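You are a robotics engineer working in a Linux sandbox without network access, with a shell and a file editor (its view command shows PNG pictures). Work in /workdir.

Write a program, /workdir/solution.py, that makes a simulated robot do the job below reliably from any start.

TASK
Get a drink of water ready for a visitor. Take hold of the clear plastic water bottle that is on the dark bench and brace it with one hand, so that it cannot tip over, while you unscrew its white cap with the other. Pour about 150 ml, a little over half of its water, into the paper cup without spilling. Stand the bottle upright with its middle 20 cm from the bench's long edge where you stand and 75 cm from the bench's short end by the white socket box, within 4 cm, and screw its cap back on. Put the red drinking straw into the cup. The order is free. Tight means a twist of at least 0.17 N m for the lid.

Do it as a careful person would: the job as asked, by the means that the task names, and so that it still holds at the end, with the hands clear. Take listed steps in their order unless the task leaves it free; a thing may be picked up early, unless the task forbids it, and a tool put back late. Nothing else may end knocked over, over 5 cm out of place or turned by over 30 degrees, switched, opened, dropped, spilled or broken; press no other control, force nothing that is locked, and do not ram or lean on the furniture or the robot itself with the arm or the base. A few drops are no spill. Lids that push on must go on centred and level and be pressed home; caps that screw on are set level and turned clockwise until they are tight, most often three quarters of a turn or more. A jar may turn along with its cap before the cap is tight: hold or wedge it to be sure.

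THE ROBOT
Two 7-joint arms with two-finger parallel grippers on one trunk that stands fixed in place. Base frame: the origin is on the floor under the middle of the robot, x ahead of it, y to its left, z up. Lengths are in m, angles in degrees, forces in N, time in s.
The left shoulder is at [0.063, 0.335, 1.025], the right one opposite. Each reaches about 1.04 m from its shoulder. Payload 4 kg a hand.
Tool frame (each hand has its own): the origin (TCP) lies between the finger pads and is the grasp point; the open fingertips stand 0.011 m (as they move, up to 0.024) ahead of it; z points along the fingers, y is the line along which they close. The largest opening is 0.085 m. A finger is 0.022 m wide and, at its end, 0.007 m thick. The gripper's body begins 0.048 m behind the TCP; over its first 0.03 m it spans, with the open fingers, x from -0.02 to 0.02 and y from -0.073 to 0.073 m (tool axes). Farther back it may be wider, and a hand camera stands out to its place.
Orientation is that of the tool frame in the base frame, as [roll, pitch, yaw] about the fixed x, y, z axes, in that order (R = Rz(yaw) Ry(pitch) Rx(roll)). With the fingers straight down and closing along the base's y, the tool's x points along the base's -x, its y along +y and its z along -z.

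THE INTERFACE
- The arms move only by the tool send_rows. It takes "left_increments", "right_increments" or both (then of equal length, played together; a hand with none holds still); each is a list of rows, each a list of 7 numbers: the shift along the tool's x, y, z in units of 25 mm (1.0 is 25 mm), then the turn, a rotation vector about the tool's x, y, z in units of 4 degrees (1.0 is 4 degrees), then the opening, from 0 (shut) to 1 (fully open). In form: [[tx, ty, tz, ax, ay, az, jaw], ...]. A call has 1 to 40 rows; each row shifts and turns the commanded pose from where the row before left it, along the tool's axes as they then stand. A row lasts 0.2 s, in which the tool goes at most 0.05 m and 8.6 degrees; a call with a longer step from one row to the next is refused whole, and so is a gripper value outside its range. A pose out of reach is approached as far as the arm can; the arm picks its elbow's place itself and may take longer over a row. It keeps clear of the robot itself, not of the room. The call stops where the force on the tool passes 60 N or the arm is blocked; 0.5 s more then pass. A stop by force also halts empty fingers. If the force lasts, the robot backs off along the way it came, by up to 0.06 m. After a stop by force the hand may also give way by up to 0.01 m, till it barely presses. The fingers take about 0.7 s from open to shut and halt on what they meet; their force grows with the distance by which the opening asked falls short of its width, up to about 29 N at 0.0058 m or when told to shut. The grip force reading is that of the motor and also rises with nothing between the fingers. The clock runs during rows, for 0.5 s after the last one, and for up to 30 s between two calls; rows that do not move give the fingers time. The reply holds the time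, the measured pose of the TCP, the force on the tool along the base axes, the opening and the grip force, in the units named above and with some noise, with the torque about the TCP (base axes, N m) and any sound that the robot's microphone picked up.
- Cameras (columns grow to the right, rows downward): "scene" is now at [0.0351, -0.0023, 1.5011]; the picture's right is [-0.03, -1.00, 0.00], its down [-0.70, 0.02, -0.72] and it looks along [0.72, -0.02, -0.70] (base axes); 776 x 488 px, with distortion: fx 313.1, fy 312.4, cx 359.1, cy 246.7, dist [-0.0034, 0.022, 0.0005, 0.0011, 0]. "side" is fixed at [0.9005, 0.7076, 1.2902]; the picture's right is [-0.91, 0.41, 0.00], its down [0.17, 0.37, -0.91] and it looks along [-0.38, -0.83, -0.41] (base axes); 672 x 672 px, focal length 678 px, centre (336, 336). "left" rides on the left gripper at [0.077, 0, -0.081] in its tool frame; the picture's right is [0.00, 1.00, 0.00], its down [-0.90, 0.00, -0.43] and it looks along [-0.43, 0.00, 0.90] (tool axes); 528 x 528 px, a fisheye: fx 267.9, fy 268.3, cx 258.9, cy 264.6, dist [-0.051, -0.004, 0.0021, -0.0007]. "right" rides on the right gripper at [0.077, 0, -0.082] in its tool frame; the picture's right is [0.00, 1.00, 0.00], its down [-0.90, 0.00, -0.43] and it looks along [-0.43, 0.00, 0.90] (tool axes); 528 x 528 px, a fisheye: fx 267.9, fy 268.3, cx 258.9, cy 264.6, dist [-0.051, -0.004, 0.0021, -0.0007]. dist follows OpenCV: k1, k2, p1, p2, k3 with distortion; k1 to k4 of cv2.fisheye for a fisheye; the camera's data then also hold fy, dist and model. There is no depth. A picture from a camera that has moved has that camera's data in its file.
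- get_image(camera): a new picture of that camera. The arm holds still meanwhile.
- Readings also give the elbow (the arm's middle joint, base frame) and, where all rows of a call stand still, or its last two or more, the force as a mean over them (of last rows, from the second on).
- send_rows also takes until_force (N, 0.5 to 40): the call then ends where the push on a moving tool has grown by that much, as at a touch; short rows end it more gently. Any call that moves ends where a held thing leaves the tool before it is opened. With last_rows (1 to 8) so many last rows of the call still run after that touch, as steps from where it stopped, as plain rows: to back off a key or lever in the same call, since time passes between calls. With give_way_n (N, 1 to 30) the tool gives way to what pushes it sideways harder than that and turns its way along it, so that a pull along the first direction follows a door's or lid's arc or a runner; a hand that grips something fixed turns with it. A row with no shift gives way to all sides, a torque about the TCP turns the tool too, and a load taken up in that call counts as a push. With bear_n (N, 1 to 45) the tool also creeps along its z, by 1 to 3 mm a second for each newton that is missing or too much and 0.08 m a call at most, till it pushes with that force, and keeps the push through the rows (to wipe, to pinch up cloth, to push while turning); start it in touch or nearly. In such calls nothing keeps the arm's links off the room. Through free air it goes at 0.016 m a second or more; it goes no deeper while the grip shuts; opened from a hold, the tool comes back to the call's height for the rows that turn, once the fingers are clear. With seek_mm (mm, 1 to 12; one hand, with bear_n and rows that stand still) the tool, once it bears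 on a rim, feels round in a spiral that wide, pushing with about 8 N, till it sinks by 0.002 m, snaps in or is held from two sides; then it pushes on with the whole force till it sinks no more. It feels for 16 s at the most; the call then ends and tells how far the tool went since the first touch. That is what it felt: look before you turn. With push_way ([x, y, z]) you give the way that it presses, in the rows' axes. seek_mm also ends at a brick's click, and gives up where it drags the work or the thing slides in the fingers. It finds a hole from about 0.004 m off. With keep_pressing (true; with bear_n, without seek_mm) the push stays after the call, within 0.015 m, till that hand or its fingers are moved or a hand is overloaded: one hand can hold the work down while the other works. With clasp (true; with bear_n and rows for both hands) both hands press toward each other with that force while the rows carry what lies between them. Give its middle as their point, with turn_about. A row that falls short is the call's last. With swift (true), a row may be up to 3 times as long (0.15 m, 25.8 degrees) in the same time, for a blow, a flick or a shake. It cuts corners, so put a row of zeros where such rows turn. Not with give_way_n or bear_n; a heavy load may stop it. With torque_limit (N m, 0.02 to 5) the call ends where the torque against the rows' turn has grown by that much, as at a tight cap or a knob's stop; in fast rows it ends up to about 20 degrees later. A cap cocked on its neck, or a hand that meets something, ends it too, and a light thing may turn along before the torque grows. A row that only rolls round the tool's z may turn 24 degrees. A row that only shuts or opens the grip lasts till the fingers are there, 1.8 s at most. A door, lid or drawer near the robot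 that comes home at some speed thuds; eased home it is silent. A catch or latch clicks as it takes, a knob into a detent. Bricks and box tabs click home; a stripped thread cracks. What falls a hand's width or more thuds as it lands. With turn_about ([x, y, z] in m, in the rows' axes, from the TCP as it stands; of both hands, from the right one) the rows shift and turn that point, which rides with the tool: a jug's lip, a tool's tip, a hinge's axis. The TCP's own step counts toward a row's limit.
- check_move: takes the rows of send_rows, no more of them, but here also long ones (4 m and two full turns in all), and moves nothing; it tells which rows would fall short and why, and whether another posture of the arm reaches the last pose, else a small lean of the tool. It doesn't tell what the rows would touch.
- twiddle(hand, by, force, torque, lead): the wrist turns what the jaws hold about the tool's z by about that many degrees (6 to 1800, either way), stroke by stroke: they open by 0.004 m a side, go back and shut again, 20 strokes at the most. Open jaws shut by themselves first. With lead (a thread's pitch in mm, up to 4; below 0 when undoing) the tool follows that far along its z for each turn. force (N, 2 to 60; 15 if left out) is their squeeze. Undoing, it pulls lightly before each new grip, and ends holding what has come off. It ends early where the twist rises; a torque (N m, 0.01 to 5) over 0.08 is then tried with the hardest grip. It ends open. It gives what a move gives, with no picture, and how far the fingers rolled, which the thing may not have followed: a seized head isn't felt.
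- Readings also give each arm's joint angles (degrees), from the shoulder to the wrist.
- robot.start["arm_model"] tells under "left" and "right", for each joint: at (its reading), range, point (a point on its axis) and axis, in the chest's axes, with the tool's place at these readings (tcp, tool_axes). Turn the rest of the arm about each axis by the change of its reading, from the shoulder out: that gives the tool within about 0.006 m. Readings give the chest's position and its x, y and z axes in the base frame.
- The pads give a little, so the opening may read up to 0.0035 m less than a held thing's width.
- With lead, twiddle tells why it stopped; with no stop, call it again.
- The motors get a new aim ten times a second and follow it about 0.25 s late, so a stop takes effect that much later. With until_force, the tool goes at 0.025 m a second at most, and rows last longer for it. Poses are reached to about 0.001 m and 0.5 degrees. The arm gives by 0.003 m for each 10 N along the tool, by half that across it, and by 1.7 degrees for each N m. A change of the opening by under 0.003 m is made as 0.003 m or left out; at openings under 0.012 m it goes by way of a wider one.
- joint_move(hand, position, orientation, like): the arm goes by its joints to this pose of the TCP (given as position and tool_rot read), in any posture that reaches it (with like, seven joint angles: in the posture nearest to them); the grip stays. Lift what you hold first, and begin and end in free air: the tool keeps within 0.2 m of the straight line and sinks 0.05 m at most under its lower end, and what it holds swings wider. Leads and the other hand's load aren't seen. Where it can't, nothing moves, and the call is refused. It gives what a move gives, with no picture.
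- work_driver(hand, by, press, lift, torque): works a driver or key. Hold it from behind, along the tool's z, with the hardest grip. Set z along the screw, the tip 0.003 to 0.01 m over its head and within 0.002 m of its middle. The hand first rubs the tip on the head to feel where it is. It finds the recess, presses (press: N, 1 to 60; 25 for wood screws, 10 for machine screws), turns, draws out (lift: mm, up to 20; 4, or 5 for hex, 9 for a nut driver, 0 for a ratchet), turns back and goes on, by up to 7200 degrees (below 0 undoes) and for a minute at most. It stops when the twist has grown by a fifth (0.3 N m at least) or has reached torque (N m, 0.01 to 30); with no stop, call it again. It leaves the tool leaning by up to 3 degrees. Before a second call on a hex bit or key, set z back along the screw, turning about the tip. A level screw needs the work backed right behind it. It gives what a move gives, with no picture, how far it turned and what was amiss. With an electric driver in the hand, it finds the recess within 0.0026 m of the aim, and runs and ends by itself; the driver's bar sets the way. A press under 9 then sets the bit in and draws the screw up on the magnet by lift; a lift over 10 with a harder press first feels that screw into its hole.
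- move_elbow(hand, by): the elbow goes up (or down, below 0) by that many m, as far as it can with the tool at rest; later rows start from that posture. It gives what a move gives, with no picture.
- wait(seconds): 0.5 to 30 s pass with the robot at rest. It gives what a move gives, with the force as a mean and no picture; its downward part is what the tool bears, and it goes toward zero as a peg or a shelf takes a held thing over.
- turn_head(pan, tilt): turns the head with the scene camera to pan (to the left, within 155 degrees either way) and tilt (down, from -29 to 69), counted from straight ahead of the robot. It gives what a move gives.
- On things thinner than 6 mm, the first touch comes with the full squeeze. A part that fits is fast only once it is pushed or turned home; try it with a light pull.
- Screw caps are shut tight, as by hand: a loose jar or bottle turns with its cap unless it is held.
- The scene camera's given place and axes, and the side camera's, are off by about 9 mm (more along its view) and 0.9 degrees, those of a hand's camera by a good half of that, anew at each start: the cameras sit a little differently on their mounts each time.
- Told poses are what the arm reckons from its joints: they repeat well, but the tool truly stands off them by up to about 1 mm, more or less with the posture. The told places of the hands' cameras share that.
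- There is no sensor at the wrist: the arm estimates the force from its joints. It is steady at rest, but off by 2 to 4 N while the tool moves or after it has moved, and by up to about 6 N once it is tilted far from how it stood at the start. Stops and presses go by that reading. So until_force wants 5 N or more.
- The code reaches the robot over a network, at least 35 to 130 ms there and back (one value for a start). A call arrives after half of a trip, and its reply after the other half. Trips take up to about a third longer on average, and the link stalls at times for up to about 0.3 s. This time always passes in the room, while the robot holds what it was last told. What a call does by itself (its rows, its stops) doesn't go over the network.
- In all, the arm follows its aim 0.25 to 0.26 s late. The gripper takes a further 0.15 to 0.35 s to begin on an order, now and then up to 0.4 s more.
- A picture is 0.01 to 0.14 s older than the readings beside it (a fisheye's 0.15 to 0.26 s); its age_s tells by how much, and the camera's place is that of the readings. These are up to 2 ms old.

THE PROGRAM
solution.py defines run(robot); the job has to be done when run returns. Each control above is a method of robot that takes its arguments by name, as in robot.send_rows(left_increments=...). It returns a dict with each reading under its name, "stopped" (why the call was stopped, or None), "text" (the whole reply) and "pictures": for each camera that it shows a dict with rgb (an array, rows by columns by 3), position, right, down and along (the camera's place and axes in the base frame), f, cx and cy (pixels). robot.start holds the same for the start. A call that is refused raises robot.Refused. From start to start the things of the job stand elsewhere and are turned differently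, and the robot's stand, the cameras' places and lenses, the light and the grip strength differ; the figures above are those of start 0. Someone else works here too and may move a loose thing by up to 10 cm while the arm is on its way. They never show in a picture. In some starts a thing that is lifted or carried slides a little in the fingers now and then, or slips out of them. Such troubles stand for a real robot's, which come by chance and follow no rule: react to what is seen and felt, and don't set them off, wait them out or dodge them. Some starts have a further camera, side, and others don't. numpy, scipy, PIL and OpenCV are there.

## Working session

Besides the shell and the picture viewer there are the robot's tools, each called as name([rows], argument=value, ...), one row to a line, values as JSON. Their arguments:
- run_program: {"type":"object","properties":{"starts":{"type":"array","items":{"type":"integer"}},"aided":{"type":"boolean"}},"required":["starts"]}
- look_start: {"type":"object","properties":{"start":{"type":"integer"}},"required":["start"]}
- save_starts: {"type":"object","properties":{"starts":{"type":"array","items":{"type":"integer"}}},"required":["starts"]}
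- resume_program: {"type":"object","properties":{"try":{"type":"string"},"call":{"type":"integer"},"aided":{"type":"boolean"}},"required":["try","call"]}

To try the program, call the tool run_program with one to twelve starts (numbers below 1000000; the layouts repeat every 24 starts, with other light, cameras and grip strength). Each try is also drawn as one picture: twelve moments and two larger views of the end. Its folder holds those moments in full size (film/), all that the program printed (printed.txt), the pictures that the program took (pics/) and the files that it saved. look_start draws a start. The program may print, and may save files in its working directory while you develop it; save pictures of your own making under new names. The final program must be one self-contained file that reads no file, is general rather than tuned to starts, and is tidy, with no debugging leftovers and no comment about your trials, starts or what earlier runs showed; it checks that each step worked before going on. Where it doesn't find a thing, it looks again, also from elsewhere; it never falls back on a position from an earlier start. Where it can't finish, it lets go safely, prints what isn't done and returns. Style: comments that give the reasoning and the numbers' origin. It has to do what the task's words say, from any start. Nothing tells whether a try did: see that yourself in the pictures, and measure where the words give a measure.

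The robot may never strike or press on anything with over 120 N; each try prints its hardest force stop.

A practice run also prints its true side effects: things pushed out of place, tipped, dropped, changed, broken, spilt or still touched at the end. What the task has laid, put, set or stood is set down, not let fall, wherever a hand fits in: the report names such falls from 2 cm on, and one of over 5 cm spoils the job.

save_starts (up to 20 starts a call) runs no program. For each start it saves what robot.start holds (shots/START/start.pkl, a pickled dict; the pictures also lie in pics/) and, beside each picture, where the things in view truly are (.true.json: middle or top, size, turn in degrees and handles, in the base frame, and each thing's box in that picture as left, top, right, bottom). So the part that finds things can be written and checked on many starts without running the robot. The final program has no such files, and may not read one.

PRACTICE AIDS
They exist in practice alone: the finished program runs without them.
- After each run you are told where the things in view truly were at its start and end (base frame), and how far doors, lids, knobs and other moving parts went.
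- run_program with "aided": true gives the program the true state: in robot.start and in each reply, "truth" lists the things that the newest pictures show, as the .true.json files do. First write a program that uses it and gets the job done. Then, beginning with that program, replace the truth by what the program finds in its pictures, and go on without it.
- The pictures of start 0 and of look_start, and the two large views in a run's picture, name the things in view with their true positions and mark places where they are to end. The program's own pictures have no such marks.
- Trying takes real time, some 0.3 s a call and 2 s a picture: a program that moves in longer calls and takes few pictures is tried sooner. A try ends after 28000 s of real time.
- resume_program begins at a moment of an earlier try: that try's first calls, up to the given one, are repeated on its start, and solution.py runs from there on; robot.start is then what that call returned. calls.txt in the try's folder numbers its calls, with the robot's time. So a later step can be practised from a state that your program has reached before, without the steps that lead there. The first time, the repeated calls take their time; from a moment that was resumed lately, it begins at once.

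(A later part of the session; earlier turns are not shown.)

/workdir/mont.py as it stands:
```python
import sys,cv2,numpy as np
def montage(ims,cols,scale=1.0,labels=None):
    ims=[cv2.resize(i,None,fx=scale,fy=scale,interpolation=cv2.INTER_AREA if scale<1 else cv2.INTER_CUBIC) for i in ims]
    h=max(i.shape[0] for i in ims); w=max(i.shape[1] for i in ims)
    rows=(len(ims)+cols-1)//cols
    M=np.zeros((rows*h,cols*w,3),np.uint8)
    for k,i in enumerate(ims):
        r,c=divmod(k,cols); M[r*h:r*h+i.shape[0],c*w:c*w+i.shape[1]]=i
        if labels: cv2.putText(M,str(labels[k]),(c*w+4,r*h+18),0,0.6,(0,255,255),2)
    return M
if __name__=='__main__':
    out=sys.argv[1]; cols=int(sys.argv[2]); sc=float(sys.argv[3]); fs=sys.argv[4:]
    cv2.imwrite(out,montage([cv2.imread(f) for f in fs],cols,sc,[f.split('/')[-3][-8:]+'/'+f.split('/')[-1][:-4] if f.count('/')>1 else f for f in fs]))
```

```bash
cd /workdir && cat dev/see0.py dev/lab.py dev/ds.py
```

```text
class View:
    def __init__(self, picture, tool, offset=np.zeros(3), balance=np.ones(3)):
        self.tool = tool
        self.axes = np.array([picture['right'], picture['down'], picture['along']])
        self.origin = np.array(picture['position']) + tool[1] @ offset
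        self.lens = picture['f'], picture['fy'], picture['cx'], picture['cy'], np.array(picture['dist'])
        self.rgb = np.asarray(picture['rgb'], np.float32) * np.float32(balance)
        self.grey = self.rgb.mean(axis=2)
        red, green, blue = np.moveaxis(cv2.GaussianBlur(self.rgb, (0, 0), 0.7), -1, 0)
        level = (red + green + blue) / 3 + 25
        self.light = np.log(level)
        self.blue = (blue - red) / level
        self.red = (red - green) / level

    def pixels(self, points):
        fx, fy, cx, cy, k = self.lens
        x, y, z = np.moveaxis((points - self.origin) @ self.axes.T, -1, 0)
        aside = np.hypot(x, y) + 1e-12
        angle = np.arctan2(aside, z)
        bent = angle * np.polyval([*k[::-1], 1], angle * angle) / aside
        outside = angle > np.radians(61)
        return np.where(outside, -9, cx + fx * bent * x), np.where(outside, -9, cy + fy * bent * y)

    def read(self, image, points):
        u, v = self.pixels(points)
        return ndimage.map_coordinates(image, [v, u], order=1, cval=np.nan)

    def from_tool(self, points):
        return self.tool[0] + points @ self.tool[1].T

    def pixel_size(self, point):
        return np.linalg.norm(point - self.origin) / self.lens[0]

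    def arc(self, feet, axes, height, radius, angles):
        middle = (feet + height * axes)[:, None]
        axes = np.broadcast_to(axes, feet.shape)[:, None]
        side = unit(np.cross(axes, self.origin - middle))
        front = np.cross(side, axes)
        angles = np.radians(angles)[:, None]
        outward = np.cos(angles) * front + np.sin(angles) * side
        points = middle + radius * outward
        return points, outward, unit(np.cross(self.origin - points, np.cross(axes, outward)))

    def step(self, image, points, way):
        return np.nan_to_num(self.read(image, points + way) - self.read(image, points - way))


def search(score, centre, span, steps, rounds=4):
    centre, span = np.array(centre, float), np.array(span, float)
    steps = np.broadcast_to(steps, centre.shape)
    for _ in range(rounds):
        axes = [np.linspace(c - s, c + s, n) for c, s, n in zip(centre, span, steps)]
        grid = np.stack(np.meshgrid(*axes, indexing='ij'), -1).reshape(-1, len(centre))
        values = np.nan_to_num(score(grid), nan=-np.inf)
        centre = grid[np.argmax(values)]
        span, steps = 2 * span / (steps - 1), np.full(len(centre), 7)
    return centre, values.max()


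STRIP_X, STRIP_Y, STRIP_Z = 0.011, (0.045, 0.0505), (-0.0251, 0.0101)


def calibrate(picture, tool):
    view = View(picture, tool)
    along, across = np.linspace(*STRIP_Z, 12)[1:-1], np.linspace(*STRIP_Y, 6)[1:-1]
    rim = [(y, z, dy, 0) for y, dy in zip(STRIP_Y, (1, -1)) for z in along]
    rim += [(y, z, 0, dz) for z, dz in zip(STRIP_Z, (1, -1)) for y in across]
    rim = np.array([(STRIP_X, s * y, z, 0, s * dy, dz) for y, z, dy, dz in rim for s in (-1, 1)])
    inner, outer = rim[:, :3] + 0.0008 * rim[:, 3:], rim[:, :3] - 0.0008 * rim[:, 3:]

    def contrast(offsets):
        inside, outside = (view.read(view.light, view.from_tool(p - offsets[:, None])) for p in (inner, outer))
        return (inside - outside).mean(axis=1)

    offset, quality = search(contrast, np.zeros(3), [0.018, 0.015, 0.022], (25, 21, 19))
    middle = view.from_tool(np.array([(STRIP_X, s * np.mean(STRIP_Y), z) for s in (-1, 1) for z in along]) - offset)
    colour = np.array([view.read(view.rgb[..., c], middle).mean() for c in range(3)])
    return offset, colour.mean() / colour, quality


BAND, LABEL_TOP, RING = (0.116, 0.0325), (0.156, 0.024), (0.189, 0.0165)


def label_score(view, feet, axes, reach):
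    points, _, up = view.arc(feet, axes, *BAND, np.linspace(-55, 55, 9))
    band = np.tanh(view.step(view.blue, points, reach * up) / 0.3).mean(axis=1)
    points, _, up = view.arc(feet, axes, *LABEL_TOP, np.linspace(-65, 65, 9))
    top = np.tanh(view.step(view.light, points, -reach * up) / 0.4).mean(axis=1)
    sides = []
    for height, radius in ((0.120, 0.0325), (0.128, 0.0325), (0.136, 0.0324), (0.143, 0.031)):
        points, outward, _ = view.arc(feet, axes, height, radius, np.array([-75, 75]))
        across = reach * unit(np.cross(np.broadcast_to(axes, feet.shape)[:, None], view.origin - points)) * np.array([[1], [-1]])
        sides.append(np.tanh(view.step(view.light, points, across) / 0.6 + view.step(view.blue, points, across) / 0.4))
    return band, top, np.mean(sides, axis=(0, 2))


def find_bottle(view, centre, span):
    def score(xy, reach):
        feet = np.c_[xy, np.full(len(xy), BENCH_Z)]
        band, top, sides = label_score(view, feet, UP, reach)
        cap = view.arc(feet, UP, CAP_TOP - 0.005, 0.6 * CAP_R, np.arange(0, 360, 60))[0]
        neck = view.arc(feet, UP, 0.172, 0.02, np.array([-50, 50]))[0]
        white = np.tanh((view.read(view.light, cap).min(axis=1) - view.read(view.light, neck).mean(axis=1)) / 0.4)
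        return (2 * band + top + sides + np.nan_to_num(white)) / 5
    steps = (2 * np.array(span) / 0.004).astype(int) + 1
    xy, quality = search(lambda xy: score(xy, 0.003), centre, span, steps, 2)
    reach = max(1.2 * view.pixel_size(at(xy, 0.13)), 0.001)
    xy, fine = search(lambda xy: score(xy, reach), xy, [0.006, 0.006], 9, 3)
    return xy, quality, fine


LIP, LIP_R = (0.1102, 0.0442), 0.0018


def far_rim(view, feet, reach):
    points, _, inward = view.arc(feet, UP, *LIP, np.arange(70, 291, 10))
    return np.tanh(view.step(view.light, points - LIP_R * inward, reach * inward) / 0.4).mean(axis=1)


def rim_score(view, feet, reach):
    points, _, inward = view.arc(feet, UP, *LIP, np.arange(-50, 51, 10))
    near = np.tanh(view.step(view.light, points + LIP_R * inward, -reach * inward) / 0.3).mean(axis=1)
    return (2 * far_rim(view, feet, reach) + near) / 3


def cup_score(view, feet, reach):
    points, _, up = view.arc(feet, UP, 0.091, 0.0418, np.linspace(-70, 70, 9))
    sleeve = np.tanh(view.step(view.blue, points, reach * up) / 0.25).mean(axis=1)
    points, _, up = view.arc(feet, UP, 0.069, 0.039, np.linspace(-60, 60, 9))
    stripe = np.tanh(view.step(view.light - view.blue, points, reach * up) / 0.6).mean(axis=1)
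    mouth = view.arc(feet, UP, CUP_H, 0.028, np.arange(0, 360, 45))[0]
    white = view.read(view.light - np.abs(view.blue) - np.median(view.light), mouth)
    white = np.tanh(np.nan_to_num(white) / 0.5).mean(axis=1)
    return np.maximum(white, 0) * (2 * far_rim(view, feet, reach) + 2 * sleeve + stripe) / 5


def find_cup(view, centre, span):
    steps = (2 * np.array(span) / 0.004).astype(int) + 1
    xy, quality = search(lambda xy: cup_score(view, np.c_[xy, np.full(len(xy), BENCH_Z)], 0.003), centre, span, steps, 3)
    return at(xy, 0), quality, 0


def fit_rim(view, xy):
    return search(lambda feet: rim_score(view, feet, 0.001), at(xy, 0), [0.009] * 3, 13, 3)


CUP_FLOOR = 0.0075


def cup_inside(height):
    return 0.030 + 0.107 * height


def water_in_cup(view, cup):
    heights = np.arange(0.010, 0.085, 0.0005)
    angles = np.linspace(130, 230, 21)
    rings = [view.arc(cup[None], UP, h, cup_inside(h), angles)[0][0] for h in heights]
    way = 0.0015 * UP
    line = np.tanh(view.step(view.light, np.array(rings), way) / 0.25 - view.step(view.blue, np.array(rings), way) / 0.12)
    line = ndimage.uniform_filter1d(line, 5, axis=1)
    strength = line.max(axis=0)
    found = heights[line.argmax(axis=0)]
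    level = np.median(found)
    quality = np.median(strength)
    a, b = cup_inside(CUP_FLOOR), cup_inside(level)
    return 1e6 * np.pi / 3 * (a * a + a * b + b * b) * (level - CUP_FLOOR), quality, level, np.median(np.abs(found - level))
import sys,time,itertools; sys.path.insert(0,'/workdir/dev')
from ds import *
exec(open('/workdir/dev/core.py').read())
exec(open('/workdir/dev/see0.py').read())
np.set_printoptions(precision=4, suppress=True, linewidth=200)
def tool(s,h=None):
    h=h or s['cam']; n=s['now']
    return np.array(n[h+'_position']),Rotation.from_euler('xyz',n[h+'_tool_rot'],degrees=True).as_matrix()
def T(s,name): return np.array(s['truth'][name]['centre'])
def draw(im,view,pts,col=(255,0,0),sc=1,r=0):
    u,v=view.pixels(np.asarray(pts).reshape(-1,3))
    for a,b in zip(u,v):
        if a>=0: cv2.circle(im,(int(round((a+0.5)*sc-0.5)),int(round((b+0.5)*sc-0.5))),r,col,-1)
def starts():
    out=[]
    for k in range(40):
        st=pickle.load(open('/workdir/shots/%d/start.pkl'%k,'rb'))
        for cam in ('left','right'):
            out.append((k,cam,st['pictures'][cam],(np.array(st[cam+'_position']),Rotation.from_euler('xyz',st[cam+'_tool_rot'],degrees=True).as_matrix()),st[cam+'_grip_width']))
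    return out
import os
_CF='/workdir/dev/cal.pkl'
CAL=pickle.load(open(_CF,'rb')) if os.path.exists(_CF) else {}
def views(spec,tags=None,cam=None):
    A=load(spec); out=[]; new=False
    for s in A:
        if s['tag']=='survey' and s['cam']!='scene' and (s['run'],s['cam']) not in CAL:
            CAL[s['run'],s['cam']]=calibrate(pic(s),tool(s)); new=True
    if new: pickle.dump(CAL,open(_CF,'wb'))
    for s in A:
        if s['cam']=='scene' or (cam and s['cam']!=cam): continue
        if tags and not any(s['tag']==t or (t.endswith('*') and s['tag'].startswith(t[:-1])) for t in tags.split()): continue
        yield s,View(pic(s),tool(s),*CAL[s['run'],s['cam']][:2])
def crop(v,point,half,size=240,im=None):
    u,w=v.pixels(np.array(point)); im=v.rgb if im is None else im
    M=np.array([[2*half/size,0,u-half],[0,2*half/size,w-half]])
    return np.clip(cv2.warpAffine(im,M,(size,size),flags=cv2.INTER_CUBIC|cv2.WARP_INVERSE_MAP),0,255).astype(np.uint8)
def unroll(v,xy,r,hs,span=75,n=120):
    b=bearing(v.origin-at(xy,0)); a=np.radians(b+np.linspace(-span,span,n)); rr=np.broadcast_to(r,hs.shape)
    P=np.stack([xy[0]+rr[:,None]*np.cos(a),xy[1]+rr[:,None]*np.sin(a),BENCH_Z+hs[:,None]+0*a],-1)
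    return np.nan_to_num(np.stack([v.read(v.rgb[...,c],P) for c in range(3)],-1))
import pickle,cv2,numpy as np,glob,sys
sys.path.insert(0,'/workdir')
from mont import montage
def dirs(spec):
    # '9:8' -> runs/009_start8 ; '9' -> all of run 9
    out=[]
    for part in str(spec).split(','):
        r,_,s=part.partition(':')
        out+=sorted(glob.glob('/workdir/runs/%03d_start%s'%(int(r),s or '*')),key=lambda d:int(d.split('start')[-1]))
    return out
def load(spec):
    A=[]
    for d in dirs(spec):
        try: S=pickle.load(open(d+'/shots.pkl','rb'))
        except FileNotFoundError: continue
        for i,s in enumerate(S): s['run']=d.split('/')[-1]; s['i']=i; s['id']='%d:%s#%d'%(int(s['run'][:3]),s['run'].split('start')[-1],i)
        A+=S
    return A
def rgb(s): return cv2.imdecode(np.frombuffer(s['pic']['rgb'],np.uint8),1)[...,::-1].copy()
def pic(s): p=dict(s['pic']); p['rgb']=rgb(s); return p
def show(ims,cols,sc=1.0,labels=None,out='/workdir/v/a.png'):
    cv2.imwrite(out,montage([np.ascontiguousarray((i if i.ndim==3 else np.dstack([i]*3))[...,::-1]).astype(np.uint8) for i in ims],cols,sc,labels))
if __name__=='__main__':
    S=load(sys.argv[1]); cols=int(sys.argv[2]); sc=float(sys.argv[3]); sel=sys.argv[4:]
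    T=[s for s in S if s['cam']!='scene' and (str(s['i']) in sel or s['tag'] in sel or s['tag']+'/'+s['cam'][0] in sel)]
    show([rgb(s) for s in T],cols,sc,['%s %s'%(s['id'],s['tag']) for s in T])
```

```bash
cd /workdir && python3 dev/ds.py 14:11 3 1.0 survey strawsurvey strawhigh strawnear && ls runs/014_start11 && cat runs/014_start11/log.txt | cut -c1-260 | head -150
```

```text
calls.txt
film
film.png
log.txt
pics
printed.txt
shots.pkl
solution.py
   6.5 joint_m l [0.5196, 0.3306, 1.2] q [-7, -9, 2, 103, -19, 44, 28] F [0.1, -1.5, 0.8] w 0.0851 0.0 
   15.4 joint_m r [0.5203, -0.2199, 1.2001] q [14, -8, -2, 102, 6, 41, -9] F [0.6, 0.9, -0.4] w 0.0851 0.1 
   pic 0 left survey tle[0.876, -0.149, 0.89]/-96.0/0 cup[0.7, -0.326, 0.846]/-15.0/0 raw[0.71, 0.137, 0.793]/0.0/90 lid[0.876, -0.149, 0.988]/-96.0/0
   pic 1 right survey tle[0.876, -0.149, 0.89]/-96.0/0 cup[0.7, -0.326, 0.846]/-15.0/0 raw[0.71, 0.137, 0.793]/0.0/90 lid[0.876, -0.149, 0.988]/-96.0/0
   pic 2 scene survey tle[0.876, -0.149, 0.89]/-96.0/0 cup[0.7, -0.326, 0.846]/-15.0/0 raw[0.71, 0.137, 0.793]/0.0/90 lid[0.876, -0.149, 0.988]/-96.0/0
grasp plan (np.float64(0.035022845231159276), np.float64(0.05340373462510965), np.float64(7.506502060325207), 0)
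   21.5 joint_m r [0.7371, -0.1673, 1.1054] q [19, 33, 1, 116, -12, -60, 5] F [0.6, -1.5, -0.2] w 0.0851 0.1 
   pic 3 right high tle[0.876, -0.149, 0.89]/-96.0/0 cup[0.7, -0.326, 0.846]/-15.0/0 raw[0.71, 0.137, 0.793]/0.0/90 lid[0.876, -0.149, 0.988]/-96.0/0
grasp plan (np.float64(0.035022845231159276), np.float64(0.05340373462510965), np.float64(7.506502060325207), 0)
   23.5 send_ro r [0.7577, -0.165, 0.9945] q [19, 50, 1, 114, -11, -74, 2] F [0.8, -1.0, 0.9] w 0.0851 0.1 
   pic 4 right mid tle[0.876, -0.149, 0.89]/-96.0/0 cup[0.7, -0.326, 0.846]/-15.0/0 raw[0.71, 0.137, 0.793]/0.0/90 lid[0.876, -0.149, 0.988]/-96.0/0
grasp plan (np.float64(0.035022845231159276), np.float64(0.05340373462510965), np.float64(7.506502060325207), 0)
   25.2 send_ro r [0.7763, -0.1622, 0.8846] q [18, 66, 1, 106, -10, -82, 1] F [0.2, -1.9, 0.7] w 0.0851 0.1 
   pic 5 right near tle[0.876, -0.149, 0.89]/-96.0/0 cup[0.7, -0.326, 0.846]/-15.0/0 raw[0.71, 0.137, 0.793]/0.0/90 lid[0.876, -0.149, 0.988]/-96.0/0
grasp plan (np.float64(0.035022845231159276), np.float64(0.05340373462510965), np.float64(7.506502060325207), 0)
   28.3 send_ro r [0.8758, -0.1483, 0.8857] q [16, 70, 2, 85, -9, -64, 2] F [-0.1, -0.8, -0.5] w 0.0851 0.0 
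   pic 6 right around tle[0.876, -0.149, 0.89]/-96.0/0 cup[0.7, -0.326, 0.846]/-15.0/0 raw[0.71, 0.137, 0.793]/0.0/90 lid[0.876, -0.149, 0.988]/-96.0/0
   30.5 send_ro r [0.8762, -0.1477, 0.8861] q [16, 70, 2, 85, -9, -64, 2] F [-1.0, -0.2, 1.4] w 0.0568 10.0 
   pic 7 right held tle[0.877, -0.148, 0.891]/-96.0/0 cup[0.7, -0.326, 0.846]/-15.0/0 raw[0.71, 0.137, 0.793]/0.0/90 lid[0.877, -0.148, 0.989]/-96.0/0
carry lift 0.035
   31.9 send_ro r [0.8756, -0.1488, 0.9185] q [16, 65, 2, 87, -9, -62, 2] F [0.2, -0.7, -3.0] w 0.0564 9.4 
   pic 8 right lifted tle[0.877, -0.149, 0.923]/-96.0/0 cup[0.7, -0.326, 0.846]/-15.0/0 raw[0.71, 0.137, 0.793]/0.0/90 lid[0.876, -0.149, 1.021]/-96.0/0
   38.9 send_ro r [0.6802, 0.3606, 0.9206] q [44, 73, -8, 63, 2, -46, 6] F [0.4, -1.0, -2.4] w 0.0564 9.9 
   pic 9 right carried tle[0.681, 0.36, 0.912]/-56.0/4 cup[0.7, -0.326, 0.846]/-15.0/0 raw[0.71, 0.137, 0.793]/0.0/90 lid[0.676, 0.355, 1.009]/-56.0/4
joints [44.3, 73.4, -8.1, 63.3, 2.2, -46.4, 6.0]
   41.2 send_ro r [0.6802, 0.3606, 0.9002] q [44, 76, -8, 62, 3, -48, 6] F [1.5, 0.1, 0.6] w 0.0564 9.3 stopped in row 8 (right hand): the force on the tool changed by as much as was asked; the commanded pose now lies on the row's line, as far along as the too
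   pic 10 right down tle[0.681, 0.36, 0.892]/-56.0/3 cup[0.7, -0.326, 0.846]/-15.0/0 raw[0.71, 0.137, 0.793]/0.0/90 lid[0.677, 0.356, 0.989]/-56.0/3
   43.4 send_ro r [0.6802, 0.3607, 0.9001] q [44, 76, -8, 62, 3, -48, 6] F [0.9, -0.3, 0.6] w 0.0851 0.0 
   pic 11 right released tle[0.684, 0.365, 0.89]/-56.0/0 cup[0.7, -0.326, 0.846]/-15.0/0 raw[0.71, 0.137, 0.793]/0.0/90 lid[0.684, 0.365, 0.988]/-56.0/0
   44.5 send_ro r [0.6842, 0.3651, 0.8845] q [45, 78, -8, 59, 3, -47, 6] F [0.5, -0.9, -0.4] w 0.0851 0.1 
   45.8 send_ro r [0.6842, 0.3648, 0.8846] q [44, 78, -8, 60, 3, -47, 6] F [0.2, -0.8, 0.2] w 0.0564 9.6 
   pic 12 right regripped tle[0.684, 0.365, 0.89]/-57.0/0 cup[0.7, -0.326, 0.846]/-15.0/0 raw[0.71, 0.137, 0.793]/0.0/90 lid[0.684, 0.365, 0.988]/-57.0/0
   48.2 send_ro l [0.6246, 0.3649, 1.0645] q [-3, 37, 2, 51, -1, 92, 4] F [-0.7, -1.2, 0.4] w 0.0851 0.0 
   pic 13 left capfar tle[0.685, 0.365, 0.891]/-57.0/0 cup[0.7, -0.326, 0.846]/-15.0/0 raw[0.71, 0.137, 0.793]/0.0/90 lid[0.685, 0.365, 0.988]/-57.0/0
   51.2 send_ro l [0.6833, 0.4003, 1.0284] q [-11, 49, -14, 36, 11, 96, 91] F [-0.5, -1.5, 1.4] w 0.0504 0.1 
   pic 14 left cap tle[0.685, 0.365, 0.891]/-57.0/0 cup[0.7, -0.326, 0.846]/-15.0/0 raw[0.71, 0.137, 0.793]/0.0/90 lid[0.685, 0.365, 0.989]/-57.0/0
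   56.5 send_ro l [0.684, 0.3296, 1.0277] q [5, 48, 16, 37, -12, 96, -84] F [0.4, -1.1, 0.3] w 0.0504 0.0 
   pic 15 left cap tle[0.685, 0.365, 0.891]/-57.0/0 cup[0.7, -0.326, 0.846]/-15.0/0 raw[0.71, 0.137, 0.793]/0.0/90 lid[0.685, 0.365, 0.989]/-57.0/0
   59.6 send_ro l [0.6856, 0.3656, 1.024] q [-3, 48, 1, 37, 0, 95, 4] F [-0.2, -1.5, 0.0] w 0.0504 0.0 
   60.8 send_ro l [0.6845, 0.3646, 1.0039] q [-3, 48, 0, 41, 0, 91, 4] F [-0.3, -0.7, 1.0] w 0.0504 0.1 
   pic 16 left oncap tle[0.685, 0.365, 0.891]/-57.0/0 cup[0.7, -0.326, 0.846]/-15.0/0 raw[0.71, 0.137, 0.793]/0.0/90 lid[0.685, 0.365, 0.988]/-57.0/0
   87.2 twiddle l [0.6846, 0.3639, 1.0127] q [7, 49, 31, 40, -23, 95, -157] F [0.8, -1.3, -0.8] w 0.0313 30.8 fingers rolled: -350.0 | strokes: 3 | stopped: it has come off its thread and is still held
it has come off its thread and is still held ['stopped', 'text', 't', 'chest position', 'chest axes', 'head pan, tilt', 'fingers rolled', 'strokes', 'truth', 'pictures']
   pic 17 left capoff tle[0.684, 0.364, 0.891]/-56.0/0 cup[0.7, -0.326, 0.846]/-15.0/0 raw[0.71, 0.137, 0.793]/0.0/90 lid[0.684, 0.363, 0.997]/-67.0/0
   pic 18 right capoff tle[0.684, 0.364, 0.891]/-56.0/0 cup[0.7, -0.326, 0.846]/-15.0/0 raw[0.71, 0.137, 0.793]/0.0/90 lid[0.684, 0.363, 0.996]/-67.0/0
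   88.5 send_ro l [0.6845, 0.3649, 1.0271] q [6, 49, 31, 37, -23, 98, -157] F [-0.4, -0.9, 1.3] w 0.0313 30.7 
   93.5 send_ro l [0.664, 0.4637, 1.0343] q [-12, 46, 1, 38, 0, 95, 12] F [0.0, -2.1, -0.6] w 0.0313 30.9 
   pic 19 left parked tle[0.684, 0.365, 0.891]/-56.0/0 cup[0.7, -0.326, 0.846]/-15.0/0 raw[0.71, 0.137, 0.793]/0.0/90 lid[0.665, 0.463, 1.02]/127.0/0
   pic 20 right open tle[0.684, 0.364, 0.891]/-56.0/0 cup[0.7, -0.326, 0.846]/-15.0/0 raw[0.71, 0.137, 0.793]/0.0/90 lid[0.665, 0.463, 1.02]/127.0/0
carry lift 0.035
   95.0 send_ro r [0.6836, 0.3648, 0.9195] q [44, 74, -8, 62, 2, -45, 6] F [-1.2, -1.3, -3.6] w 0.0564 9.8 
   pic 21 right lifted tle[0.684, 0.365, 0.925]/-56.0/0 cup[0.7, -0.326, 0.846]/-15.0/0 raw[0.71, 0.137, 0.793]/0.0/90 lid[0.665, 0.463, 1.02]/127.0/0
   100.2 send_ro r [0.6669, -0.0895, 0.9211] q [42, 62, -7, 103, -61, -88, 16] F [0.0, -0.7, -2.1] w 0.0564 9.5 
   pic 22 right carried tle[0.667, -0.089, 0.921]/-121.0/3 cup[0.7, -0.326, 0.846]/-15.0/0 raw[0.71, 0.137, 0.793]/0.0/90 lid[0.665, 0.463, 1.02]/127.0/0
joints [42.1, 62.0, -6.6, 103.1, -61.4, -87.8, 16.2]
   pic 23 right cupfar tle[0.667, -0.089, 0.92]/-121.0/3 cup[0.7, -0.326, 0.846]/-15.0/0 raw[0.71, 0.137, 0.793]/0.0/90 lid[0.665, 0.463, 1.02]/127.0/0
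carry lift 0.035
   101.8 send_ro r [0.6767, -0.1675, 0.92] q [34, 60, -2, 116, -46, -89, 4] F [0.2, -1.7, -1.3] w 0.0564 9.3 
   pic 24 right carried tle[0.676, -0.168, 0.92]/-116.0/3 cup[0.7, -0.326, 0.846]/-15.0/0 raw[0.71, 0.137, 0.793]/0.0/90 lid[0.665, 0.463, 1.02]/127.0/0
joints [33.8, 60.2, -2.1, 116.2, -46.2, -88.7, 4.0]
   pic 25 right cupnear tle[0.676, -0.168, 0.92]/-116.0/3 cup[0.7, -0.326, 0.846]/-15.0/0 raw[0.71, 0.137, 0.793]/0.0/90 lid[0.665, 0.463, 1.02]/127.0/0
   107.3 send_ro r [0.6827, -0.2018, 0.9142] q [9, 62, -6, 126, -4, -99, -40] F [0.8, -0.4, -3.2] w 0.0568 10.2 
   pic 26 right tilt45 tle[0.682, -0.202, 0.914]/-101.0/45 cup[0.7, -0.326, 0.846]/-15.0/0 raw[0.71, 0.137, 0.793]/0.0/90 lid[0.665, 0.463, 1.02]/127.0/0
   112.3 send_ro r [0.685, -0.2269, 0.9301] q [-1, 41, -23, 124, -25, -54, -51] F [0.4, -2.0, -3.0] w 0.0568 9.3 
   pic 27 right tilt75 tle[0.684, -0.223, 0.929]/-156.0/73 cup[0.7, -0.326, 0.846]/-15.0/0 raw[0.71, 0.137, 0.793]/0.0/90 lid[0.665, 0.463, 1.02]/127.0/0
   115.0 send_ro r [0.6842, -0.2241, 0.9315] q [-5, 41, -26, 124, -20, -52, -56] F [0.3, -0.8, -2.2] w 0.0568 10.0 
   117.5 wait r [0.6842, -0.224, 0.9316] q [-5, 41, -26, 124, -20, -52, -56] F [0.3, -1.0, -2.2] w 0.0568 9.6 
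   pic 28 right tilt82 tle[0.683, -0.22, 0.931]/-163.0/80 cup[0.7, -0.326, 0.846]/-15.0/0 raw[0.71, 0.137, 0.793]/0.0/90 lid[0.665, 0.463, 1.02]/127.0/0
   119.1 send_ro r [0.6853, -0.2245, 0.9347] q [-8, 40, -28, 123, -19, -50, -59] F [0.0, -0.8, -3.1] w 0.0568 9.8 
   121.7 wait r [0.6853, -0.2244, 0.9346] q [-8, 41, -28, 123, -19, -50, -59] F [0.0, -0.8, -3.2] w 0.0568 9.9 
   pic 29 right tilt85 tle[0.684, -0.22, 0.934]/-167.0/83 cup[0.7, -0.326, 0.846]/-15.0/0 raw[0.71, 0.137, 0.793]/0.0/90 lid[0.665, 0.463, 1.02]/127.0/0
   122.9 send_ro r [0.6849, -0.2224, 0.9344] q [-9, 41, -29, 124, -18, -50, -61] F [0.2, -0.9, -2.5] w 0.0568 9.2 
   125.5 wait r [0.6849, -0.2223, 0.9345] q [-9, 41, -29, 124, -18, -50, -61] F [0.1, -1.1, -2.5] w 0.0568 9.8 
   pic 30 right tilt87 tle[0.684, -0.218, 0.934]/-170.0/85 cup[0.7, -0.326, 0.846]/-15.0/0 raw[0.71, 0.137, 0.793]/0.0/90 lid[0.665, 0.463, 1.02]/127.0/0
   126.9 send_ro r [0.6854, -0.2231, 0.9368] q [-10, 41, -30, 124, -16, -49, -62] F [-0.2, -1.2, -2.2] w 0.0568 10.0 
   129.5 wait r [0.6853, -0.2232, 0.9366] q [-10, 41, -30, 124, -16, -49, -62] F [0.1, -1.4, -2.1] w 0.0568 9.3 
   pic 31 right tilt89 tle[0.684, -0.219, 0.937]/-172.0/87 cup[0.7, -0.326, 0.846]/-15.0/0 raw[0.71, 0.137, 0.793]/0.0/90 lid[0.665, 0.463, 1.02]/127.0/0
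   130.9 send_ro r [0.6849, -0.2235, 0.9369] q [-12, 41, -31, 124, -15, -49, -65] F [1.1, -1.1, -2.1] w 0.0568 10.0 
   133.5 wait r [0.6849, -0.2233, 0.9378] q [-12, 41, -31, 124, -15, -49, -65] F [1.0, -1.2, -1.6] w 0.0568 9.3 
   pic 32 right tilt91 tle[0.684, -0.219, 0.938]/-175.0/89 cup[0.7, -0.326, 0.846]/-15.0/0 raw[0.71, 0.137, 0.793]/0.0/90 lid[0.665, 0.463, 1.02]/127.0/0
   134.5 send_ro r [0.6843, -0.2234, 0.938] q [-13, 41, -32, 124, -14, -48, -65] F [0.9, -0.8, -1.8] w 0.0568 10.0 
   137.1 wait r [0.6843, -0.2233, 0.9381] q [-13, 41, -32, 124, -15, -48, -65] F [1.0, -0.8, -1.5] w 0.0568 9.7 
   pic 33 right tilt92 tle[0.683, -0.219, 0.938]/-176.0/90 cup[0.7, -0.326, 0.846]/-15.0/0 raw[0.71, 0.137, 0.793]/0.0/90 lid[0.665, 0.463, 1.02]/127.0/0
   138.3 send_ro r [0.6859, -0.2233, 0.9407] q [-14, 41, -33, 123, -13, -47, -67] F [1.0, -1.6, -2.4] w 0.0568 9.4 
   140.9 wait r [0.6857, -0.2231, 0.9406] q [-14, 41, -33, 123, -13, -47, -67] F [1.0, -1.6, -2.0] w 0.0568 9.6 
   pic 34 right tilt94 tle[0.685, -0.219, 0.941]/-179.0/92 cup[0.7, -0.326, 0.846]/-15.0/0 raw[0.71, 0.137, 0.793]/0.0/90 lid[0.665, 0.463, 1.02]/127.0/0
   143.3 send_ro r [0.6852, -0.2253, 0.9296] q [-3, 41, -24, 124, -22, -54, -54] F [0.0, -1.4, -1.5] w 0.0568 9.5 
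   145.4 wait r [0.6852, -0.2252, 0.9299] q [-3, 41, -24, 124, -22, -54, -54] F [0.0, -1.5, -1.3] w 0.0568 9.6 
   pic 35 right poured tle[0.684, -0.221, 0.929]/-159.0/76 cup[0.7, -0.326, 0.846]/-15.0/0 raw[0.71, 0.137, 0.793]/0.0/90 lid[0.665, 0.463, 1.02]/127.0/0
   152.6 send_ro r [0.6761, -0.1683, 0.92] q [25, 61, 7, 126, -14, -95, -7] F [0.6, -1.5, 0.1] w 0.0564 9.4 
carry lift 0.035
   158.7 send_ro r [0.6821, 0.3595, 0.918] q [47, 73, -2, 63, 1, -46, 2] F [-0.2, -0.2, -2.1] w 0.0564 9.9 
   pic 36 right carried tle[0.682, 0.359, 0.914]/-56.0/5 cup[0.7, -0.326, 0.846]/-15.0/0 raw[0.71, 0.137, 0.793]/0.0/90 lid[0.665, 0.463, 1.02]/127.0/0
joints [46.6, 73.3, -2.5, 63.3, 0.9, -46.5, 1.6]
   161.1 send_ro r [0.6825, 0.36, 0.8962] q [47, 76, -2, 62, 1, -48, 2] F [0.2, -0.6, 1.6] w 0.0564 9.0 stopped in row 9 (right hand): the force on the tool changed by as much as was asked; the commanded pose now lies on the row's line, as far along as the too
   pic 37 right down tle[0.682, 0.36, 0.892]/-56.0/4 cup[0.7, -0.326, 0.846]/-15.0/0 raw[0.71, 0.137, 0.793]/0.0/90 lid[0.665, 0.463, 1.02]/127.0/0
   162.5 send_ro r [0.6824, 0.36, 0.8962] q [47, 76, -2, 62, 1, -48, 2] F [-0.2, -0.7, 1.5] w 0.0851 0.1 
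   pic 38 right released tle[0.687, 0.365, 0.89]/-57.0/0 cup[0.7, -0.326, 0.846]/-15.0/0 raw[0.71, 0.137, 0.793]/0.0/90 lid[0.665, 0.463, 1.02]/127.0/0
   163.6 send_ro r [0.6864, 0.3653, 0.8852] q [47, 78, -2, 59, 1, -47, 2] F [-0.7, -1.6, 0.4] w 0.0851 0.0 
   164.9 send_ro r [0.6863, 0.3652, 0.8854] q [47, 78, -2, 59, 1, -47, 2] F [-0.8, -1.6, 0.9] w 0.0564 9.5 
   pic 39 right regripped tle[0.687, 0.366, 0.891]/-56.0/0 cup[0.7, -0.326, 0.846]/-15.0/0 raw[0.71, 0.137, 0.793]/0.0/90 lid[0.665, 0.463, 1.02]/127.0/0
   168.0 send_ro l [0.6872, 0.4005, 1.0287] q [-10, 50, -14, 33, 11, 97, 92] F [-0.4, -0.1, 0.0] w 0.0313 30.7 
   pic 40 left neck tle[0.687, 0.366, 0.891]/-56.0/0 cup[0.7, -0.326, 0.846]/-15.0/0 raw[0.71, 0.137, 0.793]/0.0/90 lid[0.688, 0.399, 1.015]/38.0/0
   173.2 send_ro l [0.686, 0.3308, 1.0299] q [4, 49, 16, 35, -12, 98, -84] F [0.5, -2.4, -0.3] w 0.0313 31.2 
   pic 41 left neck tle[0.687, 0.366, 0.891]/-56.0/0 cup[0.7, -0.326, 0.846]/-15.0/0 raw[0.71, 0.137, 0.793]/0.0/90 lid[0.686, 0.331, 1.018]/-143.0/0
   176.3 send_ro l [0.687, 0.3673, 1.0227] q [-4, 48, 0, 37, -1, 94, 4] F [0.1, -0.4, 0.7] w 0.0313 30.8 
   pic 42 left overneck tle[0.687, 0.366, 0.891]/-56.0/0 cup[0.7, -0.326, 0.846]/-15.0/0 raw[0.71, 0.137, 0.793]/0.0/90 lid[0.688, 0.366, 1.011]/128.0/1
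   178.5 send_ro l [0.6874, 0.3656, 1.0032] q [-3, 48, 0, 40, 0, 92, 3] F [0.3, 0.4, 3.8] w 0.0313 30.8 
   pic 43 left onneck tle[0.688, 0.365, 0.891]/-57.0/0 cup[0.7, -0.326, 0.846]/-15.0/0 raw[0.71, 0.137, 0.793]/0.0/90 lid[0.688, 0.365, 0.992]/128.0/0
   pic 44 right onneck tle[0.688, 0.365, 0.891]/-57.0/0 cup[0.7, -0.326, 0.846]/-15.0/0 raw[0.71, 0.137, 0.793]/0.0/90 lid[0.688, 0.365, 0.992]/128.0/0
   208.3 twiddle l [0.6877, 0.3665, 1.0003] q [-5, 49, -5, 40, 4, 91, 35] F [-1.1, -1.2, -0.4] w 0.0465 0.0 fingers rolled: 250.0 | strokes: 4 | stopped: the twist at the wrist rose to the torque asked for
the twist at the wrist rose to the torque asked for
   pic 45 right tight tle[0.687, 0.366, 0.891]/-59.0/1 cup[0.7, -0.326, 0.846]/-15.0/0 raw[0.71, 0.137, 0.793]/0.0/90 lid[0.688, 0.366, 0.989]/-145.0/1
   pic 46 left tight tle[0.687, 0.366, 0.891]/-59.0/1 cup[0.7, -0.326, 0.846]/-15.0/0 raw[0.71, 0.137, 0.793]/0.0/90 lid[0.688, 0.366, 0.989]/-145.0/1
   209.6 send_ro l [0.6875, 0.3669, 1.0295] q [-5, 49, -5, 34, 4, 97, 35] F [-0.7, -2.7, 0.1] w 0.0504 0.1 
   211.4 send_ro l [0.5999, 0.4496, 1.1001] q [-14, 26, 0, 63, -2, 81, 14] F [-1.5, -1.3, 0.2] w 0.0504 0.1 
carry lift 0.035
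   212.7 send_ro r [0.6865, 0.3647, 0.9198] q [47, 74, -3, 61, 1, -45, 2] F [1.2, -0.6, -2.3] w 0.0564 11.9 
   pic 47 right lifted tle[0.687, 0.365, 0.926]/-59.0/1 cup[0.7, -0.326, 0.846]/-15.0/0 raw[0.71, 0.137, 0.793]/0.0/90 lid[0.688, 0.366, 1.024]/-145.0/1
   216.0 send_ro r [0.82, 0.1599, 0.92] q [33, 70, 0, 70, 0, -51, 0] F [0.2, -0.8, -1.8] w 0.0559 11.5 
   pic 48 right carried tle[0.821, 0.16, 0.923]/-73.0/0 cup[0.7, -0.326, 0.846]/-15.0/0 raw[0.71, 0.137, 0.793]/0.0/90 lid[0.82, 0.16, 1.021]/-160.0/0
joints [33.0, 70.5, 0.5, 70.4, -0.1, -50.9, -0.5]
   219.2 send_ro r [0.8205, 0.1601, 0.8871] q [33, 74, 0, 68, 0, -53, 0] F [0.9, -1.3, -0.1] w 0.0559 11.1 stopped in row 10 (right hand): the force on the tool changed by as much as was asked; the commanded pose now lies on the row's line, as far along as the
   pic 49 right down tle[0.821, 0.16, 0.891]/-73.0/0 cup[0.7, -0.326, 0.846]/-15.0/0 raw[0.71, 0.137, 0.793]/0.0/90 lid[0.821, 0.16, 0.989]/-159.0/0
   220.6 send_ro r [0.8206, 0.1601, 0.8872] q [33, 74, 0, 68, 0, -53, 0] F [0.7, -1.3, 0.1] w 0.0851 0.0 
   pic 50 right released tle[0.821, 0.16, 0.89]/-73.0/0 cup[0.7, -0.326, 0.846]/-15.0/0 raw[0.71, 0.137, 0.793]/0.0/90 lid[0.821, 0.16, 0.988]/-159.0/0
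   222.8 send_ro r [0.7353, 0.1059, 0.8871] q [33, 68, 0, 93, 0, -70, 0] F [0.5, -1.6, 1.5] w 0.0851 0.1 
   pic 51 right backed tle[0.821, 0.16, 0.89]/-73.0/0 cup[0.7, -0.326, 0.846]/-15.0/0 raw[0.71, 0.137, 0.793]/0.0/90 lid[0.821, 0.16, 0.988]/-159.0/0
   225.4 send_ro r [0.7358, 0.1056, 1.1372] q [32, 34, -1, 86, -1, -15, 1] F [-0.6, -0.6, -1.3] w 0.0851 0.1 
   pic 52 right placed tle[0.821, 0.16, 0.89]/-73.0/0 cup[0.7, -0.326, 0.846]/-15.0/0 raw[0.71, 0.137, 0.793]/0.0/90 lid[0.821, 0.16, 0.988]/-159.0/0
   232.9 joint_m r [0.4999, -0.5499, 1.1996] q [-56, 36, -2, 56, -55, 113, 107] F [0.6, -0.2, -1.2] w 0.0851 0.0 
   pic 53 left strawsurvey tle[0.821, 0.16, 0.89]/-73.0/0 cup[0.7, -0.326, 0.846]/-15.0/0 raw[0.71, 0.137, 0.793]/0.0/90 lid[0.821, 0.16, 0.988]/-159.0/0
   pic 54 right strawsurvey tle[0.821, 0.16, 0.89]/-73.0/0 cup[0.7, -0.326, 0.846]/-15.0/0 raw[0.71, 0.137, 0.793]/0.0/90 lid[0.821, 0.16, 0.988]/-159.0/0
straw plan ('left', -1, 25, 0, np.float64(-45.70731936854426), 0, np.float64(0.025113450343937187), np.float64(0.05158119739957778), np.float64(0.0781308840015047), np.float64(0.08672108347407348))
   239.3 joint_m l [0.5902, 0.1895, 1.1158] q [2, 31, 2, 58, -26, 91, -91] F [-0.6, -2.0, -1.7] w 0.0504 0.1 
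   240.5 send_ro l [0.5902, 0.1896, 1.1157] q [2, 31, 2, 58, -26, 91, -91] F [-0.6, -1.9, -1.7] w 0.0253 0.1 
   pic 55 left strawhigh tle[0.821, 0.16, 0.89]/-73.0/0 cup[0.7, -0.326, 0.846]/-15.0/0 raw[0.71, 0.137, 0.793]/0.0/90 lid[0.821, 0.16, 0.988]/-159.0/0
   243.2 send_ro l [0.6685, 0.1894, 0.8864] q [1, 50, 0, 64, -27, 68, -80] F [0.2, -1.9, 1.0] w 0.0253 0.2 
   pic 56 left strawnear tle[0.821, 0.16, 0.89]/-73.0/0 cup[0.7, -0.326, 0.846]/-15.0/0 raw[0.71, 0.137, 0.793]/0.0/90 lid[0.821, 0.16, 0.988]/-159.0/0
   244.8 send_ro l [0.71, 0.1908, 0.828] q [1, 60, 0, 54, -27, 68, -80] F [-0.6, -1.6, -0.6] w 0.0253 0.2 
   pic 57 left strawat tle[0.821, 0.16, 0.89]/-73.0/0 cup[0.7, -0.326, 0.846]/-15.0/0 raw[0.71, 0.137, 0.793]/0.0/90 lid[0.821, 0.16, 0.988]/-159.0/0
   247.0 send_ro l [0.7099, 0.1892, 0.816] q [1, 61, 0, 55, -28, 67, -79] F [0.0, -1.5, 0.1] w 0.0253 0.1 stopped in row 7 (left hand): the force on the tool changed by as much as was asked; the commanded pose now lies on the row's line, as far along as the to
   247.8 send_ro l [0.71, 0.189, 0.8169] q [1, 61, 0, 55, -28, 67, -79] F [-0.4, -2.0, -0.7] w 0.0253 0.0 
   248.9 send_ro l [0.7101, 0.189, 0.817] q [1, 60, 0, 55, -28, 67, -79] F [-0.5, -2.0, -0.6] w 0.0069 0.0 
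   250.1 send_ro l [0.71, 0.189, 0.8169] q [1, 60, 0, 55, -28, 67, -79] F [-0.4, -1.9, -0.7] w 0.0136 0.1 
   251.3 send_ro l [0.7101, 0.189, 0.8169] q [1, 60, 0, 55, -28, 67, -79] F [-0.5, -2.0, -0.6] w 0.006 1.5 
   pic 58 left strawgrip tle[0.821, 0.16, 0.89]/-73.0/0 cup[0.7, -0.326, 0.846]/-15.0/0 raw[0.71, 0.137, 0.793]/0.0/90 lid[0.821, 0.16, 0.988]/-159.0/0
   252.7 send_ro l [0.6898, 0.1892, 0.8471] q [1, 55, 0, 60, -28, 66, -79] F [0.2, -2.2, -0.4] w 0.006 1.7 
   pic 59 left strawlift tle[0.821, 0.16, 0.89]/-73.0/0 cup[0.7, -0.326, 0.846]/-15.0/0 raw[0.69, 0.137, 0.824]/0.0/90 lid[0.821, 0.16, 0.988]/-159.0/0
   255.9 send_ro l [0.5896, 0.1892, 1.1165] q [2, 31, 1, 57, -26, 92, -91] F [0.0, -0.5, 1.6] w 0.006 1.4 
```

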